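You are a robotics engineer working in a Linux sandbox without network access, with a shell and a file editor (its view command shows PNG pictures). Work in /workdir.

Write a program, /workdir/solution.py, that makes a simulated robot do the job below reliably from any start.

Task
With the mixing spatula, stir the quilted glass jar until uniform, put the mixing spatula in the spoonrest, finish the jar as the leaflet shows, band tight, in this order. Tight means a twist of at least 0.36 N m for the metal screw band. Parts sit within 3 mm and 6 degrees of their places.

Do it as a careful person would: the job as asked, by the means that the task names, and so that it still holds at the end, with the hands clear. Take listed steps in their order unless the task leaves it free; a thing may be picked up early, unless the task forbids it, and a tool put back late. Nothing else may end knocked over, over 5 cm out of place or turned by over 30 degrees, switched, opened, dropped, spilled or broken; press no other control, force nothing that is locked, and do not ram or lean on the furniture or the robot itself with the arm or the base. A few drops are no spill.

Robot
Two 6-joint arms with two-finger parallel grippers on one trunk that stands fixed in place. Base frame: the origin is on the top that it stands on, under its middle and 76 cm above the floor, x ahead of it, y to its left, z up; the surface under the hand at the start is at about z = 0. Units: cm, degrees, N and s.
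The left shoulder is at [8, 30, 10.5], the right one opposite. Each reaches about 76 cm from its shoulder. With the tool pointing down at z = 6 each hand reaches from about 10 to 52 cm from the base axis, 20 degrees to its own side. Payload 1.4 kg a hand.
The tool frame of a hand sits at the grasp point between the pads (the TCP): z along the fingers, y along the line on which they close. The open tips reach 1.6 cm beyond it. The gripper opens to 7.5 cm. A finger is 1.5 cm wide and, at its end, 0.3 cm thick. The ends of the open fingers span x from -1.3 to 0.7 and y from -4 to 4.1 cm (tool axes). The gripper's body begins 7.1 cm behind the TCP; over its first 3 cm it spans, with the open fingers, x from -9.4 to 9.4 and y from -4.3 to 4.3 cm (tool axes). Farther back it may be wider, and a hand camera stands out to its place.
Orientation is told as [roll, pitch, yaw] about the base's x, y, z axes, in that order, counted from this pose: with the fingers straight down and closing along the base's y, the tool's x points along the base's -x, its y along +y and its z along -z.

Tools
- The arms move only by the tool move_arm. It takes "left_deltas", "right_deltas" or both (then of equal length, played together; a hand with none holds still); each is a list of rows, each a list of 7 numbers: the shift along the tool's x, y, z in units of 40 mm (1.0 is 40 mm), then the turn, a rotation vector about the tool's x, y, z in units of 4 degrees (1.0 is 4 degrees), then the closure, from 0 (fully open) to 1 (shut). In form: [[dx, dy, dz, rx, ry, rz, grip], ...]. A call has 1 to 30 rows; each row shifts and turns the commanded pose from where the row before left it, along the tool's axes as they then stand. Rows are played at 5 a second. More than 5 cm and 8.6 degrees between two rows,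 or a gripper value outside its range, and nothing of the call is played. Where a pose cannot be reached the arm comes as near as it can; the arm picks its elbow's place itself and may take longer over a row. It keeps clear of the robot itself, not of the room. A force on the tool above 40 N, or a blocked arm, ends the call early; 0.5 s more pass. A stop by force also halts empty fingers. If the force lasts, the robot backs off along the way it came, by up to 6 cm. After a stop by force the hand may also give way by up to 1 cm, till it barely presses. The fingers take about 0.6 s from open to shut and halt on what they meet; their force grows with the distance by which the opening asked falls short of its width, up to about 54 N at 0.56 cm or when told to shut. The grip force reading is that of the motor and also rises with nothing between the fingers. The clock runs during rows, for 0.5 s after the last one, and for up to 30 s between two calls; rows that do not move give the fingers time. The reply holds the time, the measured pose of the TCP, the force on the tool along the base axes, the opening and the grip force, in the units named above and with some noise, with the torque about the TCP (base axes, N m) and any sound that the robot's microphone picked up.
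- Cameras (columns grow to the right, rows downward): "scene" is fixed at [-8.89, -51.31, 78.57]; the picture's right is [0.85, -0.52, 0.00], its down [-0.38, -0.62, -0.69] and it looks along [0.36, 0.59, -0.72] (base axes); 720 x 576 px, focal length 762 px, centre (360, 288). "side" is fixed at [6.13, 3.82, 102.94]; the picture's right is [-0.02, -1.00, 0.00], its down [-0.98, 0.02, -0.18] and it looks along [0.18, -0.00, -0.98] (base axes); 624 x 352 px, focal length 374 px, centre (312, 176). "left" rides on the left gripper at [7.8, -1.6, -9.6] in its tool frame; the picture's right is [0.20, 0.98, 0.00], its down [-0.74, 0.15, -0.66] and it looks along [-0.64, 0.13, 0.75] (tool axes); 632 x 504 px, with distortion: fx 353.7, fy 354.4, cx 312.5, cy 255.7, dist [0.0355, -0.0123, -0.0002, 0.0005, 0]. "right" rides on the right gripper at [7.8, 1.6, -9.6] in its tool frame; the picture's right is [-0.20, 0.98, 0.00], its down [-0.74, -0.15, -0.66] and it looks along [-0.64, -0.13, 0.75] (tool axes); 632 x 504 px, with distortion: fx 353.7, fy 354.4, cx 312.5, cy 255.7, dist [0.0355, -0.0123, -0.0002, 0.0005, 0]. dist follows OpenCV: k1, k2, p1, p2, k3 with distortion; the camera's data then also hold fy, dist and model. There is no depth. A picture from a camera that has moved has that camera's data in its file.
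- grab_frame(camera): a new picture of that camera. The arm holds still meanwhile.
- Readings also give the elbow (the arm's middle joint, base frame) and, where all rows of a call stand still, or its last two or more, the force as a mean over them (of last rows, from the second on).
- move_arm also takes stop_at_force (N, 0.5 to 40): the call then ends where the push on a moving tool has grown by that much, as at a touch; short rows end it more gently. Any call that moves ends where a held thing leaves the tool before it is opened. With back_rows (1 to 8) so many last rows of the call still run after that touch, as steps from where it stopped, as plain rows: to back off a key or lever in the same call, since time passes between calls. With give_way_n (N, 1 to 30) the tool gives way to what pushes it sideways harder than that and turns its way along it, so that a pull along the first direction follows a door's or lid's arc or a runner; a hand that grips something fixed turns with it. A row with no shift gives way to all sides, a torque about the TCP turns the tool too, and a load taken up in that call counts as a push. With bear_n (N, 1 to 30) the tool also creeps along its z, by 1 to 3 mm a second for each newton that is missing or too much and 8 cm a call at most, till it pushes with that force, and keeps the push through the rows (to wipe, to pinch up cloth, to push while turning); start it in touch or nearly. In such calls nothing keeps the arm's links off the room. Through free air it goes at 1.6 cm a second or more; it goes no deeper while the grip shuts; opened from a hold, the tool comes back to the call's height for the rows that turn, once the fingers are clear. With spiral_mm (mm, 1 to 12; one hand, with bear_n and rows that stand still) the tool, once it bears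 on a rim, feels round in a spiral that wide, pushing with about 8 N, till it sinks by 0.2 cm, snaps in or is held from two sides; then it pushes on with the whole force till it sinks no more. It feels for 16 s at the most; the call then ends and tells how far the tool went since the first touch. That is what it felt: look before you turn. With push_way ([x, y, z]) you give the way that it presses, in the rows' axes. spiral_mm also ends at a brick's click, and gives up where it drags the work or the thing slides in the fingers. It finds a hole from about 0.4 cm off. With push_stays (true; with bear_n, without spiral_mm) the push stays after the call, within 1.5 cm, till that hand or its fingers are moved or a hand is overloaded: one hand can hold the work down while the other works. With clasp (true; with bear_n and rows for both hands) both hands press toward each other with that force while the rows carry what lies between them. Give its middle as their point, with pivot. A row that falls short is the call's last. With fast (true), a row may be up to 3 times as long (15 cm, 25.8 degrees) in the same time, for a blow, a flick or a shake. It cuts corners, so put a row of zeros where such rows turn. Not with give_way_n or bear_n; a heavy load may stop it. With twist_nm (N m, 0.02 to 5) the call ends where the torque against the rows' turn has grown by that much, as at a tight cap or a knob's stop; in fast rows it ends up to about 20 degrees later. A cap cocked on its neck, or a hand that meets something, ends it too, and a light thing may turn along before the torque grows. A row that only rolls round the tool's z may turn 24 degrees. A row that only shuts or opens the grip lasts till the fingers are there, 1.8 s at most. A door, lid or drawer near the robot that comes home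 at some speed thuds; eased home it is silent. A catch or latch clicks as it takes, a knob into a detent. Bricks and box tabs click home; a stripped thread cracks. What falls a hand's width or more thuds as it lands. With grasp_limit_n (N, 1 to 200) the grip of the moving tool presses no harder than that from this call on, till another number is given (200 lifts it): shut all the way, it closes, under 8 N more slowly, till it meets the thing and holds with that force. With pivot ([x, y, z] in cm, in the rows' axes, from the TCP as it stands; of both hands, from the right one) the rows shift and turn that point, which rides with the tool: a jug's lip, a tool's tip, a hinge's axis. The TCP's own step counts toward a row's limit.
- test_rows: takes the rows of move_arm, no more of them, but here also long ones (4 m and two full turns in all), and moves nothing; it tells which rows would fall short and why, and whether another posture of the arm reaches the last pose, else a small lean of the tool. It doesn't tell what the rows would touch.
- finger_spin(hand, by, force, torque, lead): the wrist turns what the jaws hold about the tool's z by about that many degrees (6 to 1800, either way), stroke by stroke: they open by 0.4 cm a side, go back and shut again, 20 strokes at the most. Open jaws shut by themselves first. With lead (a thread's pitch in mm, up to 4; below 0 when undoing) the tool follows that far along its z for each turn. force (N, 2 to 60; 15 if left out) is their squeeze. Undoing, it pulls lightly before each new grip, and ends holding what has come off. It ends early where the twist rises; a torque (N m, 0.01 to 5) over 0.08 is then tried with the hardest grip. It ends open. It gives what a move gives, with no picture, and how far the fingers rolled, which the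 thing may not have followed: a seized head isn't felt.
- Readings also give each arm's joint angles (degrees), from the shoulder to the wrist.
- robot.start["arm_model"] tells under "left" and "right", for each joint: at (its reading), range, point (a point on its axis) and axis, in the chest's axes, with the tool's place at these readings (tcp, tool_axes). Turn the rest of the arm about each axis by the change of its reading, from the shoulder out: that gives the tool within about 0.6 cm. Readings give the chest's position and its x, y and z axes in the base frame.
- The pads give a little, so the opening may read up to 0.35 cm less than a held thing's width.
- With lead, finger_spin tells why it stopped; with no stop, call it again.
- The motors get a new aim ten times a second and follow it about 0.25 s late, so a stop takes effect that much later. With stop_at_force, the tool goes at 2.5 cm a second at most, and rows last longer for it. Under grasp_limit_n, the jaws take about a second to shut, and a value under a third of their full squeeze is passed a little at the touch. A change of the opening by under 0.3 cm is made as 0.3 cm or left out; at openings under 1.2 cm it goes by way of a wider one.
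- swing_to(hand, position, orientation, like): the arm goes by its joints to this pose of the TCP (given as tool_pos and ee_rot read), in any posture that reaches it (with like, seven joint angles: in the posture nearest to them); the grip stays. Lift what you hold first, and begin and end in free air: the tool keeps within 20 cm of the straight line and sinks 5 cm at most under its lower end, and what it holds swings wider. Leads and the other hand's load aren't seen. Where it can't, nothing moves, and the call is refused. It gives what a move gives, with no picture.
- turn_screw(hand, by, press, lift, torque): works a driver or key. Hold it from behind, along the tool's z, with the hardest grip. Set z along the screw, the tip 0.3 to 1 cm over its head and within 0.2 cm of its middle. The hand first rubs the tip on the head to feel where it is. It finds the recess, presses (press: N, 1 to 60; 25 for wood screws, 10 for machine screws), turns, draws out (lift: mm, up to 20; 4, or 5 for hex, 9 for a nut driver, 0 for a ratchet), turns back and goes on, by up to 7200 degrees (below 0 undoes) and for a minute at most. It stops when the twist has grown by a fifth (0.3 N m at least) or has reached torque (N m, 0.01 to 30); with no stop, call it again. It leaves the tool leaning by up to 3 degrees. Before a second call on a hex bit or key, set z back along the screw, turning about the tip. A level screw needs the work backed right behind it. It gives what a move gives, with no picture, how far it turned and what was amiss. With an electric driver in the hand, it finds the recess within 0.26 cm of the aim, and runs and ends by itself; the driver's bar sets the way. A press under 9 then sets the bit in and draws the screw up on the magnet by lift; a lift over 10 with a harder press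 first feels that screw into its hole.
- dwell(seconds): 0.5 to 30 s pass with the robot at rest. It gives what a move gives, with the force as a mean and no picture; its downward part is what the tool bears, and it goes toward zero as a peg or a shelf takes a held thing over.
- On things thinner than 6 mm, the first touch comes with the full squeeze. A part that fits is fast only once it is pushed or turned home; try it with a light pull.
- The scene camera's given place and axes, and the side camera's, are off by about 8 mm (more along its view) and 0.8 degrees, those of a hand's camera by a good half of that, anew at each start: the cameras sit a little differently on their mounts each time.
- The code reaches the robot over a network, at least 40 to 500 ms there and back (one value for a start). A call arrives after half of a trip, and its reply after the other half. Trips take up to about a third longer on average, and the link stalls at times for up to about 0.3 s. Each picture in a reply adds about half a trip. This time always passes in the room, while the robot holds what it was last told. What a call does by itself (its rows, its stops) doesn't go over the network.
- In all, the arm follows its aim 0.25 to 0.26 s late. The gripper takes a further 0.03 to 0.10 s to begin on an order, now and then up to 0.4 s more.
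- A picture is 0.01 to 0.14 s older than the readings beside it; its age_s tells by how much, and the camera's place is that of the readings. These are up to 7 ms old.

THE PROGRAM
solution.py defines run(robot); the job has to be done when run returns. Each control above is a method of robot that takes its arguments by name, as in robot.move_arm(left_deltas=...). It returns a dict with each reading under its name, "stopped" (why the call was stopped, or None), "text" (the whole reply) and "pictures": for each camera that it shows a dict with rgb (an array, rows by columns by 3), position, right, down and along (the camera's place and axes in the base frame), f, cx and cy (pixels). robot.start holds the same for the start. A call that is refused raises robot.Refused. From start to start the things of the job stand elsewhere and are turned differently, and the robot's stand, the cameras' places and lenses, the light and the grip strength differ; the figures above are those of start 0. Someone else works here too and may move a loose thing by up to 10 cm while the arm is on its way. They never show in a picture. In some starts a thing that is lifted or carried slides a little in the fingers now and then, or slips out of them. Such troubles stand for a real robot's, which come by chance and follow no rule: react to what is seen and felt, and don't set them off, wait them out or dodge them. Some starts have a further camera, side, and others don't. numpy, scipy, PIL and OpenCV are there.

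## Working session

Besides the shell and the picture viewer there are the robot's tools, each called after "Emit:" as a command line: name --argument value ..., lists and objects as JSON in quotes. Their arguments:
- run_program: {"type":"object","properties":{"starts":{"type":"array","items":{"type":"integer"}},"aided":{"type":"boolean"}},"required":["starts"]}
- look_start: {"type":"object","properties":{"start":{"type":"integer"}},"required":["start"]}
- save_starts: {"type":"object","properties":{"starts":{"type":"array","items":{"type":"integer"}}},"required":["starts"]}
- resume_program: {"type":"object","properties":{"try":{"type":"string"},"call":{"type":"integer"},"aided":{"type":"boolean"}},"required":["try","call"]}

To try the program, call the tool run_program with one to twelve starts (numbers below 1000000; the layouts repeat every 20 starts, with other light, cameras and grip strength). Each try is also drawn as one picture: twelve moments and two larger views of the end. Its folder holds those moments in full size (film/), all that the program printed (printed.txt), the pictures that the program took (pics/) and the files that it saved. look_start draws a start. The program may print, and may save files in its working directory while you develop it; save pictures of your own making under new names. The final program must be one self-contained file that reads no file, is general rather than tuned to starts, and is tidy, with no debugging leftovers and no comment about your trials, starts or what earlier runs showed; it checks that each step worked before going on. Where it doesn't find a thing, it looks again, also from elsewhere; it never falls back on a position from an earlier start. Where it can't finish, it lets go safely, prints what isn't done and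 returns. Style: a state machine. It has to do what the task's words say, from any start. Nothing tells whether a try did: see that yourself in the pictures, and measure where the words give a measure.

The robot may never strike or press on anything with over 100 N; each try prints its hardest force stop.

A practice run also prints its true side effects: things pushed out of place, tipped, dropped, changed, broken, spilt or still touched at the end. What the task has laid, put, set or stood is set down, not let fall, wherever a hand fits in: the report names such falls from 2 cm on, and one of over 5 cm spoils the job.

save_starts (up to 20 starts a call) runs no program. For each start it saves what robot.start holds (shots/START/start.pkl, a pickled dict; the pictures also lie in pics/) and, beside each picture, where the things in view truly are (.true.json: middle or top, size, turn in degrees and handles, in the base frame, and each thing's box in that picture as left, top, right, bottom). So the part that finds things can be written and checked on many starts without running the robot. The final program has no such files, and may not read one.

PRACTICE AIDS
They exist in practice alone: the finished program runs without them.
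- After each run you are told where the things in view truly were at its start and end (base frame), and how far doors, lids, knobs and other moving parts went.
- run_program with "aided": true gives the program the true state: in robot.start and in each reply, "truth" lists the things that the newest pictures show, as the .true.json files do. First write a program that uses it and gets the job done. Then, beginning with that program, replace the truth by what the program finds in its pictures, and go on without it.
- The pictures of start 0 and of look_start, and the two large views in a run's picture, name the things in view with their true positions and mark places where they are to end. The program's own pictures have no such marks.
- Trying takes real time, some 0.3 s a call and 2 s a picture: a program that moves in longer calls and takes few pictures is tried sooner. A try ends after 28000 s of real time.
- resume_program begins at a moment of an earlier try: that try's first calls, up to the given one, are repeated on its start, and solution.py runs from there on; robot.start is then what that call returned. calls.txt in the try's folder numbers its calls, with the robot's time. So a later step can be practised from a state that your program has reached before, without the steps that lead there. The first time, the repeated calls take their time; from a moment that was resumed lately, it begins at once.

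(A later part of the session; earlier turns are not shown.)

```bash
cd /workdir && cat src/a_geom.py src/b_arm.py
```

```text
"""Stir a sugar scrub, then close and dress its jar as the leaflet shows.

Units are cm, degrees, N and N m. A pose is a 4 x 4 matrix in the base frame.
"""
import itertools

import cv2
import numpy as np
from scipy import ndimage
from scipy.optimize import least_squares
from scipy.spatial.transform import Rotation

X, Y, Z = np.eye(3)
DOWN = np.diag([-1.0, 1.0, -1.0])


class StepFailed(Exception):
    """A step did not work; the state machine may try it again."""


def require(condition, complaint):
    if not condition:
        raise StepFailed(complaint)


# ---------------------------------------------------------------- geometry

def unit(v):
    v = np.asarray(v, float)
    return v / np.maximum(np.linalg.norm(v, axis=-1, keepdims=True), 1e-12)


def turn(vector):
    """Rotation matrix of a rotation vector."""
    return cv2.Rodrigues(np.radians(np.asarray(vector, float)))[0]


def turn_vector(matrix):
    return Rotation.from_matrix(matrix[:3, :3]).as_rotvec(degrees=True)


def pose(position=(0, 0, 0), rotation=np.eye(3)):
    result = np.eye(4)
    result[:3, :3], result[:3, 3] = rotation, position
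    return result


def inverse(frame):
    return pose(-frame[:3, :3].T @ frame[:3, 3], frame[:3, :3].T)


def apply(frame, points):
    return np.asarray(points, float) @ frame[:3, :3].T + frame[:3, 3]


def shifted(frame, shift):
    return pose(frame[:3, 3] + shift, frame[:3, :3])


def level(position, yaw=0.0):
    """Pose of a thing that stands upright."""
    return pose(position, turn(yaw * Z))


def hand_turn(yaw, lean=0.0):
    """Tool rotation: fingers down, leant forward by lean, then turned by yaw."""
    return turn(yaw * Z) @ turn(-lean * Y) @ DOWN


def heading(v):
    return np.degrees(np.arctan2(v[1], v[0]))


def direction(yaw):
    return turn(yaw * Z) @ X


def wrap(angle):
    return (angle + 180) % 360 - 180


def tilt_of(frame):
    return np.degrees(np.arccos(np.clip(frame[2, 2], -1, 1)))


def yaw_of(frame):
    return heading(frame[:3, 0])


def apart(a, b):
    """Level distance between two poses."""
    return np.linalg.norm(a[:2, 3] - b[:2, 3])


def gap(a, b):
    """Distance and angle between two poses."""
    return (np.linalg.norm(a[:3, 3] - b[:3, 3]),
            np.linalg.norm(turn_vector(a[:3, :3].T @ b[:3, :3])))


def blend(a, b, share):
    twist = turn_vector(a[:3, :3].T @ b[:3, :3])
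    return pose(a[:3, 3] + share * (b[:3, 3] - a[:3, 3]), a[:3, :3] @ turn(share * twist))


# ---------------------------------------------------------------- the robot

JOINTS = [0, 1, 3, 4, 5, 6]          # the readings also list a joint that cannot move
FULL_OPENING, FULL_SQUEEZE = 7.5, 54
FRICTION = np.array([0.28, 0.62, 0.42, 0.42, 0.48, 0.45])   # how far a joint trails its aim
FLEX = np.array([0, 0.04, 0.04, 0.45, 0.6, 0.6])            # sag per N m of weight
PLAY = np.array([0.13, 0.025, 0.01, 0.01, 0.03, 0.035])     # slack behind each motor
STIFFNESS = np.array([80, 80, 80, 10, 10, 10])              # N m per radian
SWIVEL, SHOULDER, WRIST = np.array([[1, 0, 0, 0, 0, 0], [0, 1, 0, 0, 0, 0], [0, 0, 0, 1, 1, 1]])
LINK_MASSES = np.array([0, 1.4, 1.0, 0.46, 0.35, 0.6])
HAND_CENTRE = (-3.4, 0, -10)
TIP = 1.55 * Z                       # the point between the fingers' ends
FINGERTIPS = np.array([[0.4, -4.0, 1.64], [0.4, 4.0, 1.64]])
FINGER = np.array([[0.7, 0, 1.6], [-0.6, 0, 1.5], [-4.5, 0, -4.1], [-9, 0, -6.5], [1.2, 0, -5.7],
                   [0.7, 0.35, 1.6], [0.9, 0.9, -1.0], [1.4, 2.8, -5.7], [1.4, 2.8, -7.2]])
PALM = np.array(list(itertools.product((-10.3, -6, -2, 1.5), (-4.3, 0, 4.3), (-7, -8.7))))
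CAMERA_BODY = np.array(list(itertools.product((-1.4, 1.4), (-1.4, 1.4), (-2.6, 0.2))))
HEADROOM = 12.0                      # hands travel above this height
MAST_ROOM = 7.0                      # and this far from the robot's own mast
PARKED = np.array([0, -20, 105, 70, 90, 0.0])
SIDEWAYS = np.array([0, 0, 130, -20, 90, 90.0])             # one finger above the other


class Chain:
    """Kinematics of one arm."""

    def __init__(self, start, side):
        model = start["arm_model"][side]
        chest = pose(start["chest position"], np.array(start["chest axes"]).T)
        self.home = np.array(model["at"])[JOINTS]
        self.low, self.high = np.array(model["range"])[JOINTS].T
        self.points = apply(chest, np.array(model["point"])[JOINTS])
        self.axes = unit(np.array(model["axis"])[JOINTS] @ chest[:3, :3].T)
        axes = Rotation.from_matrix(chest[:3, :3] @ np.array(model["tool_axes"]).T).as_matrix()
        self.tool = pose(apply(chest, model["tcp"]), axes)

    def frames(self, joints):
        """Tool pose, and a point on and the direction of each joint's axis."""
        rotation, shift = np.eye(3), np.zeros(3)
        points, axes = [], []
        for point, axis, angle in zip(self.points, self.axes, joints - self.home):
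            points.append(rotation @ point + shift)
            axes.append(rotation @ axis)
            rotation = rotation @ turn(axis * angle)
            shift = points[-1] - rotation @ point
        return pose(shift, rotation) @ self.tool, np.array(points), np.array(axes)

    def forward(self, joints):
        return self.frames(joints)[0]

    def solve(self, goal, seed):
        """Joint angles near seed for a tool pose, whatever their limits, or None."""
        joints = np.array(seed, float)
        for _ in range(60):
            tool, points, axes = self.frames(joints)
            twist = cv2.Rodrigues(goal[:3, :3] @ tool[:3, :3].T)[0].ravel()
            error = np.r_[goal[:3, 3] - tool[:3, 3], 15 * twist]
            if np.linalg.norm(error) < 1e-3:
                return joints
            jacobian = np.vstack([np.cross(axes, tool[:3, 3] - points).T, 15 * axes.T])
            step = np.degrees(np.linalg.solve(jacobian.T @ jacobian + 0.1 * np.eye(6),
                                              jacobian.T @ error))
            joints += step * min(1, 20 / np.abs(step).max())
        return None

    def margin(self, joints):
        """Distance to the nearest joint limit."""
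        if joints is None:
            return -np.inf
        return np.minimum(joints - self.low, self.high - joints).min()

    def sag(self, joints):
        """How far the links' weight bends each joint beyond its reading."""
        tool, points, axes = self.frames(joints)
        centres = np.vstack([(points[:4] + points[1:5]) / 2, points[5], apply(tool, HAND_CENTRE)])
        weights = np.outer(LINK_MASSES, -0.0981 * Z)
        torques = [np.cross(centres[j:] - points[j], weights[j:]).sum(0) @ axes[j]
                   for j in range(6)]
        return FLEX * torques


class View:
    """A picture with the pose of its camera."""

    def __init__(self, picture, camera):
        self.rgb = np.ascontiguousarray(picture["rgb"], np.uint8)
        self.grey = cv2.cvtColor(self.rgb, cv2.COLOR_RGB2GRAY)
        self.focal = np.array([picture["f"], picture.get("fy", picture["f"])], float)
        self.centre = np.array([picture["cx"], picture["cy"]], float)
        self.distortion = np.array(picture.get("dist", np.zeros(5)), float)
        self.camera = camera
        self.joints = self.tool = self.opening = None

    def project(self, points):
        local = apply(inverse(self.camera), points)
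        xy = np.clip(local[..., :2] / np.maximum(local[..., 2:], 0.01), -30, 30)
        r2 = np.minimum((xy * xy).sum(-1, keepdims=True), 2)
        k1, k2 = self.distortion[:2]
        return xy * (1 + k1 * r2 + k2 * r2 * r2) * self.focal + self.centre

    def local_rays(self, pixels):
        """Unit directions of pixels in the camera's own axes."""
        raw = (np.asarray(pixels, float).reshape(-1, 1, 2) - self.centre) / self.focal
        xy = cv2.undistortPoints(raw, np.eye(3), self.distortion).reshape(-1, 2)
        return unit(np.c_[xy, np.ones(len(xy))])


def stated_camera(picture):
    axes = np.array([picture["right"], picture["down"], picture["along"]], float).T
    return pose(picture["position"], Rotation.from_matrix(axes).as_matrix())


def tips_at(position, rotation):
    """The tool pose with the fingers' ends at a position."""
    return pose(position, rotation) @ pose(-TIP)


class Arm:
    """One arm, steered in true (calibrated) poses, with its joints' friction fed forward."""

    def __init__(self, rig, side):
        start = rig.robot.start
        self.rig, self.side = rig, side
        self.chain = Chain(start, side)
        self.base = self.chain.points[0]
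        self.stated_mount = inverse(self.chain.tool) @ stated_camera(start["pictures"][side])
        self.mount, self.offsets, self.support = self.stated_mount, np.zeros(6), 0
        self.joints = self.goal = self.chain.home      # read and wanted joint angles
        self.lead = np.zeros(6)                        # the motors' aim is goal + lead
        self.slack = np.zeros(6)
        self.aim = None                                # the commanded pose, where known
        self.push, self.push_point = 0.0, TIP          # a downward push, and where it acts
        self.closure, self.squeeze = 0.0, FULL_SQUEEZE
        self.held, self.hold = None, np.eye(4)         # what it grips, and its pose in the hand
        self.askew = False                             # whether that needs a new grip
        self.note(start)

    def note(self, reply):
        """Take in the readings of a reply."""
        def reading(name):
            return np.array(reply[f"{self.side}_{name}"], float)

        rotation = Rotation.from_euler("xyz", reading("ee_rot"), degrees=True).as_matrix() @ DOWN
        coarse = reading("joint angles")[JOINTS]
        fine = self.chain.solve(pose(reading("tool_pos"), rotation), coarse)
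        joints = coarse if fine is None else fine
        self.slack = np.clip(self.slack + joints - self.joints, -PLAY, PLAY)
        self.joints = joints
        self.force = reading("mean force" if f"{self.side}_mean force" in reply else "wrist_force")
        self.torque = reading("wrist_torque")
        self.opening = float(reading("grip_width"))

    def true_pose(self, joints):
        return self.chain.forward(joints + self.chain.sag(joints) + self.offsets)

    @property
    def pose(self):
        return self.true_pose(self.joints - self.slack)

    @property
    def target(self):
        return self.true_pose(self.goal)

    def joints_for(self, tool, seed=None):
        """Readings at which the hand truly has this pose, or None."""
        if seed is None:
            swivel = heading(tool[:3, 3] - self.base) * self.chain.axes[0, 2]
            seed = np.array([swivel, 15, 90, 55, 90, 0])
        joints = self.chain.solve(tool, seed + self.offsets)
        if joints is None:
            return None
        joints[5] = wrap(joints[5])
        return joints - self.offsets - self.chain.sag(joints)

    def posture(self, tool, seed=None):
        """Readings for a pose; where the wrist cannot bend so far, the hand leans a little."""
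        axis = np.cross(direction(self.bearing_of(tool)), Z)
        for lean in np.arange(0, 15, 0.5):
            joints = self.joints_for(tips_at(apply(tool, TIP), turn(lean * axis) @ tool[:3, :3]), seed)
            if joints is not None and joints[3] < self.chain.high[3] - 1:
                break
        require(self.chain.margin(joints) >= 0,
                f"the {self.side} hand cannot reach {tool[:3, 3].round(1)}")
        return joints

    def bearing_of(self, frame):
        return heading(frame[:3, 3] - self.base)

    def margin(self, *tools):
        """Least room to a joint limit over a run of poses."""
        least, joints = np.inf, None
        for tool in tools:
            joints = self.joints_for(tool, joints)
            least = min(least, self.chain.margin(joints))
        return least

    def may_go(self, *tools):
        """Whether the robot lets the hand through these poses; it keeps it off its own body."""
        if self.aim is None:
            self.play([], still=1)
        aims = [self.aim] + [self.chain.forward(self.joints_for(tool)) for tool in tools]
        steps = [inverse(a) @ b for a, b in zip(aims, aims[1:])]
        rows = [np.r_[step[:3, 3] / 4, turn_vector(step) / 4, self.closure].tolist() for step in steps]
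        reply = self.rig.robot.test_rows(**{f"{self.side}_deltas": rows})
        return "robot's body" not in reply["text"]

    def anchor(self):
        """Give the motors an aim that is known again: where the arm stands."""
        joints = np.clip(self.joints, self.chain.low + 1, self.chain.high - 1)
        tool = self.chain.forward(joints)
        angles = Rotation.from_matrix(tool[:3, :3] @ DOWN).as_euler("xyz", degrees=True)
        try:
            self.rig.call("swing_to", hand=self.side, position=tool[:3, 3].tolist(),
                          orientation=angles.tolist(), like=np.insert(joints, 2, 0).tolist())
            self.aim = tool
        except self.rig.robot.Refused:
            self.aim = None
        self.goal, self.lead, self.push = joints, np.zeros(6), 0.0

    def play(self, path, still=0):
        """Run through joint angles, one row each, then stand for some rows."""
        if self.aim is None:
            self.anchor()
        if self.aim is None:
            self.aim = self.chain.forward(self.goal)
        path = list(path) + [path[-1] if len(path) else self.goal] * still
        for first in range(0, len(path), 30):
            rows = []
            for goal in path[first:first + 30]:
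                lead = self.lead + 5 * (goal - self.goal)
                reach = FRICTION + PLAY
                lead = np.clip(lead, np.minimum(self.lead, -reach), np.maximum(self.lead, reach))
                self.slack = np.clip(self.slack + goal - self.goal, -PLAY, PLAY)
                self.joints = self.joints + goal - self.goal
                rows.append(self.row(goal, lead))
            self.send(rows)

    def row(self, goal, lead):
        """The row to a new aim. The robot rounds rows, so the rest is carried over."""
        torques = self.levers(goal, self.push_point) @ Z * -self.push / 100
        aim = np.clip(goal + lead + np.degrees(torques / STIFFNESS),
                      self.chain.low + 0.3, self.chain.high - 0.3)
        self.goal, self.lead = goal, lead
        step = inverse(self.aim) @ self.chain.forward(aim)
        shift, twist = step[:3, 3].round(2), turn_vector(step).round(2)
        self.aim = self.aim @ pose(shift, turn(twist))
        return [*(shift / 4).tolist(), *(twist / 4).tolist(), self.closure]

    def send(self, rows):
        try:
            reply = self.rig.call("move_arm", **{f"{self.side}_deltas": rows}, grasp_limit_n=self.squeeze)
        except self.rig.robot.Refused as refusal:
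            self.anchor()
            raise StepFailed(f"a move of the {self.side} arm was refused: {refusal}")
        stopped = reply["stopped"] or any("out of reach" in key for key in reply)
        if stopped:
            self.anchor()
        if self.held and self.opening < 0.4 * self.held.width:
            lost, self.held = self.held, None
            raise StepFailed(f"the {lost.name} slipped out of the hand")
        require(not stopped, f"the {self.side} arm stopped: {reply['stopped'] or 'out of reach'}")

    def swing(self, *postures, pace=1.0, still=0):
        """Go through postures on straight lines in joint space."""
        path, last = [], self.goal
        for posture in np.array(postures, float):
            samples = [self.chain.forward(q) for q in np.linspace(last, posture, 9)]
            length, angle = 8 * np.max([gap(a, b) for a, b in zip(samples, samples[1:])], 0)
            count = int(max(length / 2.8, angle / 6, np.abs(posture - last).max() / 8) / pace) + 1
            path += list(np.linspace(last, posture, count + 1)[1:])
            last = posture
        self.play(path, still)

    def outline(self, opening):
        """Points on the surface of the hand, in the tool's frame."""
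        finger = FINGER + Y * opening / 2
        finger = np.array([(a + b) / 2 for a, b in itertools.combinations_with_replacement(finger, 2)])
        return np.vstack([finger, finger * (1, -1, 1), PALM, apply(self.mount, CAMERA_BODY)])

    def raised(self, joints):
        """A posture nearby in which the hand and its load are clear of all that stands."""
        points = self.outline(FULL_OPENING * (1 - self.closure))
        if self.held:
            points = np.vstack([points, apply(self.hold, self.held.corners())])
        for _ in range(40):
            tool = self.true_pose(joints)
            x, y, z = apply(tool, points).T
            low, close = z.min() < HEADROOM, np.hypot(x, y).min() < MAST_ROOM
            if not (low or close):
                break
            moved = self.joints_for(shifted(tool, 0.6 * (Z if low else X)), joints)
            joints = moved if self.chain.margin(moved) > 2 else joints - (SHOULDER if low else SWIVEL)
        return joints

    def travel(self, posture, still=1):
        """Go to a posture over all that stands on the table."""
        way = [self.raised(joints) for joints in np.linspace(self.goal, posture, 10)]
        self.swing(*way, posture, still=still)

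    def follow(self, tools, still=0):
        """Run through tool poses, one row each."""
        path = [self.goal]
        for tool in tools:
            path.append(self.posture(tool, path[-1]))
        self.play(path[1:], still)

    def move(self, *tools, speed=10.0, still=0):
        """Go through tool poses on straight lines, at speed cm a second."""
        path, last = [], self.target
        for tool in tools:
            length, angle = gap(last, tool)
            count = int(max(5 * length / speed, angle / min(6, 2 + speed / 2))) + 1
            path += [blend(last, tool, (k + 1) / count) for k in range(count)]
            last = tool
        self.follow(path, still)

    def shift(self, by, speed=6.0, still=0):
        self.move(shifted(self.target, by), speed=speed, still=still)

    def settle(self, tool, point=TIP, within=0.05, tries=8):
        """Bring a point of the tool exactly over its place at the given pose.

        Only the wrist moves. It backs off and comes again each time, since a
        sticking joint does not follow a small change of its aim.
        """
        wanted, overshoot = apply(tool, point), np.zeros(6)
        for count in range(tries):
            error = (wanted - apply(self.pose, point))[:2]
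            if np.linalg.norm(error) < within * (1 + count / 12):
                break
            levers = np.radians(self.levers(self.joints, point))[3:, :2]
            change = np.linalg.solve(levers @ levers.T + 0.002 * np.eye(3), levers @ error)
            goal = self.joints + np.r_[0, 0, 0, np.clip(change, -2, 2)]
            back, forth = -WRIST * (FRICTION + 0.6), WRIST * (0.8 * FRICTION - overshoot)
            self.send([self.row(goal, lead) for lead in (back, back, forth)])
            overshoot += (self.joints - goal) / (count + 2)
        self.goal, self.lead = self.joints, self.goal + self.lead - self.joints

    def dip(self, depth, point=TIP):
        """Lower a point of the tool by the shoulder alone; the other joints stay stuck."""
        angle = -depth / np.radians(self.levers(self.joints, point))[1, 2]
        goals = np.linspace(self.joints, self.joints + SHOULDER * angle, int(depth / 0.2) + 3)
        self.send([self.row(goal, SHOULDER * FRICTION) for goal in [*goals, goals[-1], goals[-1]]])
        self.goal = self.joints

    def land(self, tool, height, point=TIP, within=0.07):
        """Come down exactly on a pose from a height over it; tells how much too high it ends."""
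        joints = self.posture(tool, self.goal)
        above = self.true_pose(joints + SHOULDER * height / np.radians(self.levers(joints, point))[1, 2])
        self.move(above, speed=4)
        self.settle(above, point, within)
        self.dip(max(0, apply(self.pose, point)[2] - apply(tool, point)[2]), point)
        return apply(self.pose, point)[2] - apply(tool, point)[2]

    def press(self, force, point=TIP):
        """Bear straight down on what a point of the tool touches."""
        self.push_point = point
        rows = []
        for self.push in np.linspace(self.push, force, int(abs(force - self.push) / 4) + 2):
            rows.append(self.row(self.goal, self.lead))
        self.send(rows + [self.row(self.goal, self.lead) for _ in range(3)])

    def levers(self, joints, point):
        """How a point of the tool moves for a radian of each joint."""
        tool, points, axes = self.chain.frames(joints + self.offsets)
        return np.cross(axes, apply(tool, point) - points)

    def preset(self, width=FULL_OPENING):
        """Give the fingers an opening during the next move."""
        self.closure, self.held = float(np.clip(1 - width / FULL_OPENING, 0, 1)), None

    def open(self, width=FULL_OPENING):
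        self.preset(width)
        self.play([], still=2)
        self.squeeze = FULL_SQUEEZE

    def shut(self, squeeze=FULL_SQUEEZE):
        self.closure, self.squeeze = 1.0, squeeze
        self.play([], still=4)

    def one_sided(self, widths, finger):
        """Run through openings while the finger on that side (1 or -1) stays where it is."""
        start, rows = self.target @ pose(finger * Y * FULL_OPENING * (1 - self.closure) / 2), []
        for width in widths:
            self.preset(width)
            goal = self.posture(start @ pose(-finger * Y * width / 2), self.goal)
            rows.append(self.row(goal, np.clip(self.lead + 5 * (goal - self.goal), -FRICTION, FRICTION)))
        self.send(rows)

    def look(self):
        picture = self.rig.robot.grab_frame(camera=self.side)["pictures"][self.side]
        view = View(picture, self.pose @ self.mount)
        view.tool, view.opening = self.pose, self.opening
        view.joints = self.joints - self.slack + self.chain.sag(self.joints)
        return view


class Rig:
    """The robot with its two arms."""

    def __init__(self, robot):
        self.robot = robot
        self.left, self.right = Arm(self, "left"), Arm(self, "right")

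    def call(self, name, **arguments):
        reply = getattr(self.robot, name)(**arguments)
        self.left.note(reply)
        self.right.note(reply)
        return reply

    def feel(self):
        """Take force readings at rest."""
        self.call("dwell", seconds=0.6)
```

```bash
cd /workdir && cat src/e_things.py src/f_bench.py src/k_machine.py
```

```text
# ---------------------------------------------------------------- the things

def mirrored(corners, z):
    """Outline of a flat shape that is alike on both sides of its x axis."""
    half = [(x, y, z) for x, y in corners]
    return Outline(half + [(x, -y, z) for x, y, _ in half[::-1]] + half[:1])


class Thing:
    """A thing's shape, in its own frame, how it shows on a plan and how it is held."""

    size = (0, 0, 0)
    heights = (0.0,)     # what it may be found standing on
    yaws = (0,)          # the turns to look for it in
    top = 0.0            # the height at which it shows best
    least = 0.5          # the least share of its edges that a picture of it shows
    seat = 0.0           # the height of its place on the jar
    rim = 0.0            # the radius of the ring that it shows there
    grasp = np.eye(4)    # the pose of the hand that holds it
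    entry = 0.0          # how far ahead of that the hand comes down
    turns = (0,)         # the turns that leave it as it is
    room = FULL_OPENING  # the opening that the hand comes with
    width = 0.0          # the opening that it is held with
    squeeze = FULL_SQUEEZE

    @classmethod
    def corners(cls):
        return np.array(list(itertools.product((-0.5, 0.5), (-0.5, 0.5), (0, 1)))) * cls.size

    @classmethod
    def distance(cls, frame, points):
        """About how far points are from the thing when it stands at frame."""
        local, half = apply(inverse(frame), points), np.array(cls.size[:2]) / 2
        beside = np.maximum(np.abs(local[:, :2]) - half + half.min(), 0)
        beside = np.maximum(np.linalg.norm(beside, axis=1) - half.min(), 0)
        return np.hypot(beside, np.maximum(local[:, 2] - cls.size[2], 0))


class Jar(Thing):
    name, size, top, least, rim = "jar", (6.6, 6.6, 10.1), 10.1, 0.45, 3.15
    width, neck = 6.12, 6.53
    edges = [Circle(3.25, 10.0, arc=(90, 180)), Circle(3.0, 10.05, arc=(0, 60)),
             Circle(3.0, 0.4, arc=(0, 60)), Flanks((3.0, 0.6), (3.2, 7))]

    @staticmethod
    def looks(plan, yaw):
        return plan.ring(3.15) / 0.35


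class Lid(Thing):
    name, size, heights, seat = "lid", (6.7, 6.7, 0), (2.2, 0.3, 1.2), 10.3
    grasp, turns = tips_at((0, 0, -0.5), hand_turn(0)), range(-180, 180, 10)
    width, squeeze, rim = 6.62, 20, 3.3
    edges = [Circle(3.35, -0.05, arc=(60, 180)), Circle(2.64, -0.05)]

    @staticmethod
    def looks(plan, yaw):
        dark = around(plan.light, 4.5, 5.5) - around(plan.light, 0, 2)
        return plan.ring(3.3) / 0.5 * degree(dark, 0.5) * degree(around(plan.warm, 0, 3) + 0.3, 0.2)


class Band(Thing):
    name, size, heights, top, seat = "band", (7.3, 7.3, 1.6), (0.0, 0.9), 1.2, 8.9
    grasp, turns = tips_at((0, 0, 0.5), hand_turn(0)), range(-180, 180, 10)
    entry, width, pitch, rim, least = 3.0, 7.2, 0.635, 3.3, 0.45
    edges = [Circle(2.83, 1.6, arc=(0, 120)), Circle(3.37, 1.44, arc=(80, 180), tube=0.14),
             Circle(3.56, 0.19, arc=(0, 85), tube=0.12), Flanks((3.52, 0.5), (3.52, 1.3))]

    @staticmethod
    def looks(plan, yaw):
        hollow = around(plan.light, 0, 1.8) - around(plan.light, 2.4, 3.6)
        return (plan.ring(3.3) / 0.5 * degree(hollow, 0.15)
                * degree(0.08 - around(plan.green, 3, 4), 0.05))


class Label(Thing):
    name, size, heights, seat, least = "label", (4.8, 4.8, 0), (3.9,), 10.3, 0.55
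    edges = [Circle(radius, 0) for radius in (2.4, 2.15, 2.05)]
    front = [Outline([radius * direction(angle) for angle in range(-100, 101, 10)])
             for radius in (2.4, 2.15, 2.05)]

    @staticmethod
    def looks(plan, yaw):
        pale = around(plan.light, 0, 2) - around(plan.light, 2.7, 3.3)
        return plan.ring(2.4) / 0.5 * degree(pale, 0.5)


class Collar(Thing):
    name, size, heights, top, seat = "collar", (8.1, 11.6, 1.5), (0.9, 0.0), 1.5, 9.3
    grasp, turns = tips_at((0, 4.95, 0.65), hand_turn(-90, 22)), (0, 180)
    room, width, squeeze = 2.9, 1.82, 40
    yaws, ear, least, rim = range(-90, 90, 10), 4.8, 0.42, 3.9
    edges = [Circle(3.0, 1.5), Circle(3.9, 1.5, arc=(100, 180)), Circle(4.03, 0.05, arc=(0, 70)),
             Circle(0.57, 1.5, -ear), Circle(0.97, 1.5, -ear),
             Circle(0.57, 1.5, ear), Circle(0.97, 1.5, ear)]

    @staticmethod
    def looks(plan, yaw):
        green = degree(plan.green, 0.15)
        ears = patch(green, yaw, (-1, 1), (4.2, 5.7)) + patch(green, yaw, (-1, 1), (-5.7, -4.2))
        return around(green, 3, 4) * degree(plan.ring(3.9), 0.4) * (0.5 + ears / 2)


class Scoop(Thing):
    name, size, heights, top = "scoop", (1.8, 1.8, 7.2), (0.9,), 6.0
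    grasp, room, width, squeeze = tips_at((0, 0, 4.8), hand_turn(0, 28)), 3.4, 1.69, 25
    ear, stem = -Collar.ear, 4.15
    edges = [Flanks((0.39, 2.6), (0.39, 3.8)), Flanks((0.88, 4.6), (0.88, 6.9)),
             Circle(0.88, 4.5, arc=(0, 80)), Circle(0.88, 7.2, arc=(100, 180))]

    @staticmethod
    def looks(plan, yaw):
        return (around(plan.warm, 0, 0.9) - around(plan.warm, 1.6, 2.6)) / 0.3


class Vial(Thing):
    name, size, heights, top = "vial", (1.4, 1.4, 5.4), (0.9,), 4.5
    grasp, room, width, squeeze = tips_at((0, 0, 4.1), hand_turn(0, 28)), 3.2, 1.31, 25
    ear, stem, least = Collar.ear, 3.6, 0.48
    edges = [Flanks((0.37, 2.6), (0.37, 3.2)), Flanks((0.68, 3.7), (0.68, 5.3)),
             Circle(0.68, 3.6, arc=(0, 80)), Circle(0.64, 5.4, arc=(100, 180))]

    @staticmethod
    def looks(plan, yaw):
        return (around(plan.purple, 0, 0.7) - around(plan.purple, 1.6, 2.6)) / 0.2


class Spatula(Thing):
    name, size, heights, yaws = "spatula", (17.5, 2.1, 0.3), (0.3,), range(-180, 180, 5)
    grasp, room, width = tips_at((-3, 0, -0.1), hand_turn(0, 27)), 3.2, 1.05
    middle_grasps = [tips_at((0, 0, -0.3), hand_turn(yaw)) for yaw in (0, 180)]
    edges = [mirrored([(-8.75, 0.68), (3, 0.45), (4.5, 1.03), (8.3, 1.03), (8.75, 0.6)], 0)]
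    tip = 8.75 * X

    @staticmethod
    def looks(plan, yaw):
        def contrast(xs, half):
            beside = [patch(plan.yellow, yaw, xs, (y - 0.4, y + 0.4)) for y in (-1 - half, 1 + half)]
            return degree(patch(plan.yellow, yaw, xs, (-half, half)) - np.maximum(*beside), 0.25)

        parts = [contrast((-8.5, -3), 0.5), contrast((-3, 3), 0.4), contrast((4.5, 8.5), 1.0)]
        return np.min(parts, 0) + np.mean(parts, 0)


class Spoonrest(Thing):
    name, size, top, yaws, turns = "spoonrest", (21, 7, 1), 1.0, range(0, 180, 6), (0, 180)
    edges = [mirrored([(-10.5, 1.5), (-9.9, 2.9), (-8.5, 3.5), (8.5, 3.5), (9.9, 2.9), (10.5, 1.5)], 1)]

    @staticmethod
    def looks(plan, yaw):
        return patch(degree(-plan.warm, 0.45), yaw, (-10.5, 10.5), (-3.5, 3.5))


class Board(Thing):
    name, size, top, yaws = "board", (11, 28, 0.9), 0.9, range(-48, 49, 4)
    edges = [mirrored([(-5.5, 14), (5.5, 14)], 0.9)]

    @staticmethod
    def looks(plan, yaw):
        wood = degree(plan.yellow, 0.15) + degree(-plan.light - 0.5, 0.3)
        return patch(np.minimum(wood, 1), yaw, (-5.5, 5.5), (-14, 14))


class Mast(Thing):
    """The foot of the robot's own mast, at the origin."""

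    name, size = "mast", (10, 10, 7)


THINGS = (Jar, Lid, Band, Label, Collar, Scoop, Vial, Spatula, Spoonrest, Board)
SLEEVE = [Flanks((1.1, 0.2), (1.1, 2.4)), Circle(1.1, 2.5), Circle(0.53, 2.5, arc=(0, 110))]
STEM = [Flanks((0.38, 0.15), (0.38, 3.2)), Circle(0.36, 0.03, arc=(0, 80))]


# ---------------------------------------------------------------- the bench

# Postures in which a hand's camera sees the table from many sides.
LOOKOUTS = {
    "left": [(0, -10, 95, 75, 90, -30), (-5, -30, 110, 75, 90, -90), (25, -25, 110, 80, 115, -95),
             (40, 0, 110, 80, 135, -80), (40, -5, 95, 80, 115, -100), (80, -25, 125, 75, 140, -95),
             (35, -20, 105, 82, 90, 0), (-5, -10, 115, 75, 45, 50), (0, -25, 120, 80, 45, 80),
             (5, -20, 100, 75, 65, 60), (10, 10, 85, 80, 65, 90), (25, -15, 120, 30, 70, 100),
             (45, -5, 90, 80, 75, 85), (40, -15, 95, 75, 95, 95)],
    "right": [(0, -10, 95, 75, 90, -30), (-5, -30, 110, 75, 90, -90), (50, -10, 115, 55, 125, -100),
              (55, 10, 75, 80, 105, -100), (75, -5, 105, 75, 135, -95), (60, -15, 105, 80, 120, -75),
              (35, -20, 105, 82, 90, 0), (40, 0, 90, 80, 65, 80), (15, 15, 90, 80, 40, 65),
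              (20, 0, 110, 70, 45, 90), (-5, -15, 115, 70, 40, 85), (10, -20, 125, 35, 40, 75),
              (25, -25, 120, 65, 50, 85), (5, -30, 110, 80, 60, 70)]}


class Bench:
    """The robot and what it knows of the things before it."""

    def __init__(self, robot):
        self.rig = Rig(robot)
        self.left, self.right = self.arms = self.rig.left, self.rig.right
        self.places = {Mast: pose()}         # where each thing was last seen
        self.origins = {}                    # where each thing was picked up
        self.clutter = np.zeros((0, 3))      # where other things stand
        self.table = 0.0                     # the table's height under the jar
        self.crown = Jar                     # the part by which the jar is best measured
        self.rounds, self.blends = 0, []     # rounds of stirring, and the look after each
        self.axis = None                     # where the jar stood before the lid hid its rim
        self.proud, self.twist = 0.0, 0.0    # how high the band stands over its seat, and how tight
        self.crease = None                   # the pose of the label's crease in the hand
        self.tries = 0                       # how often the present step has failed

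    def arm_for(self, thing):
        return self.right if thing in (Spatula, Spoonrest) else self.left

    def park(self, *arms):
        for arm in arms:
            if np.abs(arm.goal - PARKED).max() > 3:
                arm.travel(PARKED, still=0)

    def look_round(self, arm, postures):
        views = []
        arm.preset()
        for posture in postures:
            arm.swing(posture, still=2)
            views.append(arm.look())
        arm.swing(PARKED)
        return views

    def survey(self):
        """Calibrate both arms on the scene and find what stands in it."""
        self.park(*self.arms)
        views_of = {arm: self.look_round(arm, LOOKOUTS[arm.side]) for arm in self.arms}
        calibrate(self.arms, views_of)
        require(min(arm.support for arm in self.arms) > 150, "the pictures do not fit together")
        survey = Survey(views_of[self.left] + views_of[self.right])
        self.clutter = survey.covered()
        for thing in THINGS:
            frame = survey.find(thing)
            if frame is not None:
                self.places[thing] = frame
        for thing, frame in self.places.items():
            self.clutter = self.clutter[thing.distance(frame, self.clutter) > 2.5]
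        self.table = self.place(Jar)[2, 3]

    def place(self, thing):
        """Where a thing is; if that is not known, the free hands look for it from all sides."""
        arms = sorted(self.arms, key=lambda arm: arm is not self.arm_for(thing))
        views = []
        for arm, first in itertools.product(arms, (0, 1)):
            if thing not in self.places and not arm.held:
                self.park(*self.arms)
                views += self.look_round(arm, LOOKOUTS[arm.side][first::2])
                frame = Survey(views).find(self.crown if thing is Jar else thing, thing is Jar)
                if frame is not None:
                    self.places[thing] = self.foot(frame) if thing is Jar else frame
        require(thing in self.places, f"the {thing.name} is nowhere to be seen")
        return self.places[thing]

    def foot(self, crown):
        """The pose of the jar under its crown."""
        return shifted(crown, (self.table - crown[2, 3]) * Z)

    def measure(self, thing, views, doubt=0.35, beside=(), height_doubt=0.25):
        """Find a thing anew near where it was; if it is not there, it counts as lost."""
        spread = (doubt, doubt, height_doubt, 0, 0, 4 * (len(thing.yaws) > 1))
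        frame, share = locate([*thing.edges, *beside], self.places.pop(thing), views, spread)
        require(share > thing.least, f"the {thing.name} is no longer where it was")
        self.places[thing] = frame
        return frame

    def measure_jar(self, views):
        """Measure the jar by its crown, and give the crown's pose."""
        self.places[self.crown] = shifted(self.places.pop(Jar), (self.crown.seat + self.proud) * Z)
        frame = self.measure(self.crown, views, height_doubt=0.15 + 0.1 * (self.crown is Jar))
        self.places[Jar] = self.foot(frame)
        return frame

    @staticmethod
    def measure_held(arm, views, spread, edges=None):
        """See how a thing lies in the hand."""
        frame, share = fit_edges(edges or arm.held.edges, arm.pose @ arm.hold, views, spread)
        if share > arm.held.least:
            arm.hold = inverse(arm.pose) @ frame
        shift, angle = gap(arm.hold @ arm.held.grasp, pose())
        arm.askew = share <= arm.held.least or shift > 1.2 or angle > 9
        require(not arm.askew, f"the {arm.held.name} does not lie in the hand as it should")

    def room_for(self, arm, thing, tool):
        """How near a hand that takes a thing comes to the known things, and to the others."""
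        hand = apply(tool, arm.outline(thing.room))
        known = min(other.distance(place, hand).min()
                    for other, place in self.places.items() if other not in (thing, Board, Spoonrest))
        low = hand[hand[:, 2] < HEADROOM, None, :2]
        return known, np.linalg.norm(low - self.clutter[:, :2], axis=2).min(initial=np.inf)

    def best_grasp(self, arm, thing, grasps):
        """Of some grasps and a thing's equal turns, choose those that leave the hand most room."""
        def merit(choice):
            tool = choice[0] @ choice[1]
            known, unknown = self.room_for(arm, thing, tool)
            joints = arm.margin(tool, shifted(tool, 3 * Z))
            if joints < 1:
                return -np.inf
            camera = apart(tool @ arm.mount, pose(arm.base))
            askew = abs(wrap(heading(-tool[:3, 0]) - arm.bearing_of(tool)))
            return (2 * min(known, 2) + min(unknown, 3) + min(joints, 10) / 5
                    + min(camera, 15) / 2 - askew / 150)

        frames = [self.places[thing] @ level(0, angle) for angle in thing.turns]
        for frame, grasp in sorted(itertools.product(frames, grasps), key=merit, reverse=True):
            if merit((frame, grasp)) > -np.inf and arm.may_go(shifted(frame @ grasp, 3 * Z), frame @ grasp):
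                self.places[thing] = frame
                return grasp
        raise StepFailed(f"the {arm.side} hand cannot get at the {thing.name}")

    def overhand(self, tool):
        """The right arm's posture for a pose with its camera on top."""
        seed = np.array([self.right.bearing_of(self.places[Jar]) - 26, 26, 72, 79, 25, 93])
        return self.right.posture(tool, seed)

    def watch(self):
        """Bring the right hand's camera to where it overlooks the top of the jar."""
        arm, jar = self.right, self.place(Jar)
        rotation = hand_turn(arm.bearing_of(jar) - 137, -70)
        sight = arm.mount[:3, 3] + 28.5 * arm.mount[:3, :3] @ unit((0, -0.38, 1))
        tool = pose(jar[:3, 3] + 11.5 * Z - rotation @ sight, rotation)
        if gap(arm.target, tool)[0] > 2:
            arm.travel(self.overhand(tool))
            arm.open()

    def both_views(self):
        """The crown's pose for the left hand, and both hands' pictures, made to agree on it."""
        own, other = self.left.look(), self.right.look()
        seen = self.measure_jar([other])
        crown = self.measure_jar([own])
        error = crown[:3, 3] - seen[:3, 3]
        other.camera, other.tool = shifted(other.camera, error), shifted(other.tool, error)
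        return crown, [own, other]


# ---------------------------------------------------------------- the state machine

TRIES = 4

# state: (step, its thing, the state to go to if it fails); if it works, the next one follows.
STATES = {
    "survey the table": (lambda bench, thing: bench.survey(), None, "survey the table"),
    "take the spatula": (take_spatula, Spatula, "take the spatula"),
    "stir": (stir, Spatula, "take the spatula"),
    "lay the spatula in the spoonrest": (lay_spatula, Spatula, "take the spatula"),
    "take the lid": (take, Lid, "take the lid"),
    "lay the lid on": (lay_lid, Lid, "take the lid"),
    "centre the lid": (centre_lid, Lid, "centre the lid"),
    "take the band": (take, Band, "take the band"),
    "start the band": (start_band, Band, "centre the lid"),
    "tighten the band": (tighten_band, Band, "tighten the band"),
    "take the label": (take_label, Label, "take the label"),
    "stick the label on": (stick_label, Label, "take the label"),
    "smooth the label": (smooth_label, Label, "smooth the label"),
    "take the collar": (take, Collar, "take the collar"),
    "fit the collar": (fit_collar, Collar, "take the collar"),
    "seat the collar": (seat_collar, Collar, "seat the collar"),
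    "take the scoop": (take, Scoop, "take the scoop"),
    "stand the scoop in its ear": (stand_in_ear, Scoop, "take the scoop"),
    "take the vial": (take, Vial, "take the vial"),
    "stand the vial in its ear": (stand_in_ear, Vial, "take the vial"),
}
ORDER = [*STATES, "done"]


def attempt(action, *arguments):
    """Whether an action worked; if not, say why."""
    try:
        action(*arguments)
    except StepFailed as failure:
        print(f"  {failure}")
        return False
    return True


def work(bench, state):
    """Run the states from one on; gives the state at which it ends."""
    failures = dict.fromkeys(STATES, 0)
    while state != "done":
        step, thing, fallback = STATES[state]
        bench.tries = failures[state]
        if attempt(step, bench, thing):
            state = ORDER[ORDER.index(state) + 1]
            continue
        for arm in bench.arms:
            attempt(back_away, arm)
        failures[state] += 1
        if failures[state] == TRIES:
            break
        state = fallback
    return state


def finish(bench, state):
    for arm in bench.arms:
        if arm.held:
            attempt(put_back, bench, arm)
        attempt(bench.park, arm)
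    if state == "done":
        print("The jar is finished.")
    else:
        print("Not done:", "; ".join(ORDER[ORDER.index(state):-1]))


def run(robot):
    bench = Bench(robot)
    finish(bench, work(bench, ORDER[0]))
```

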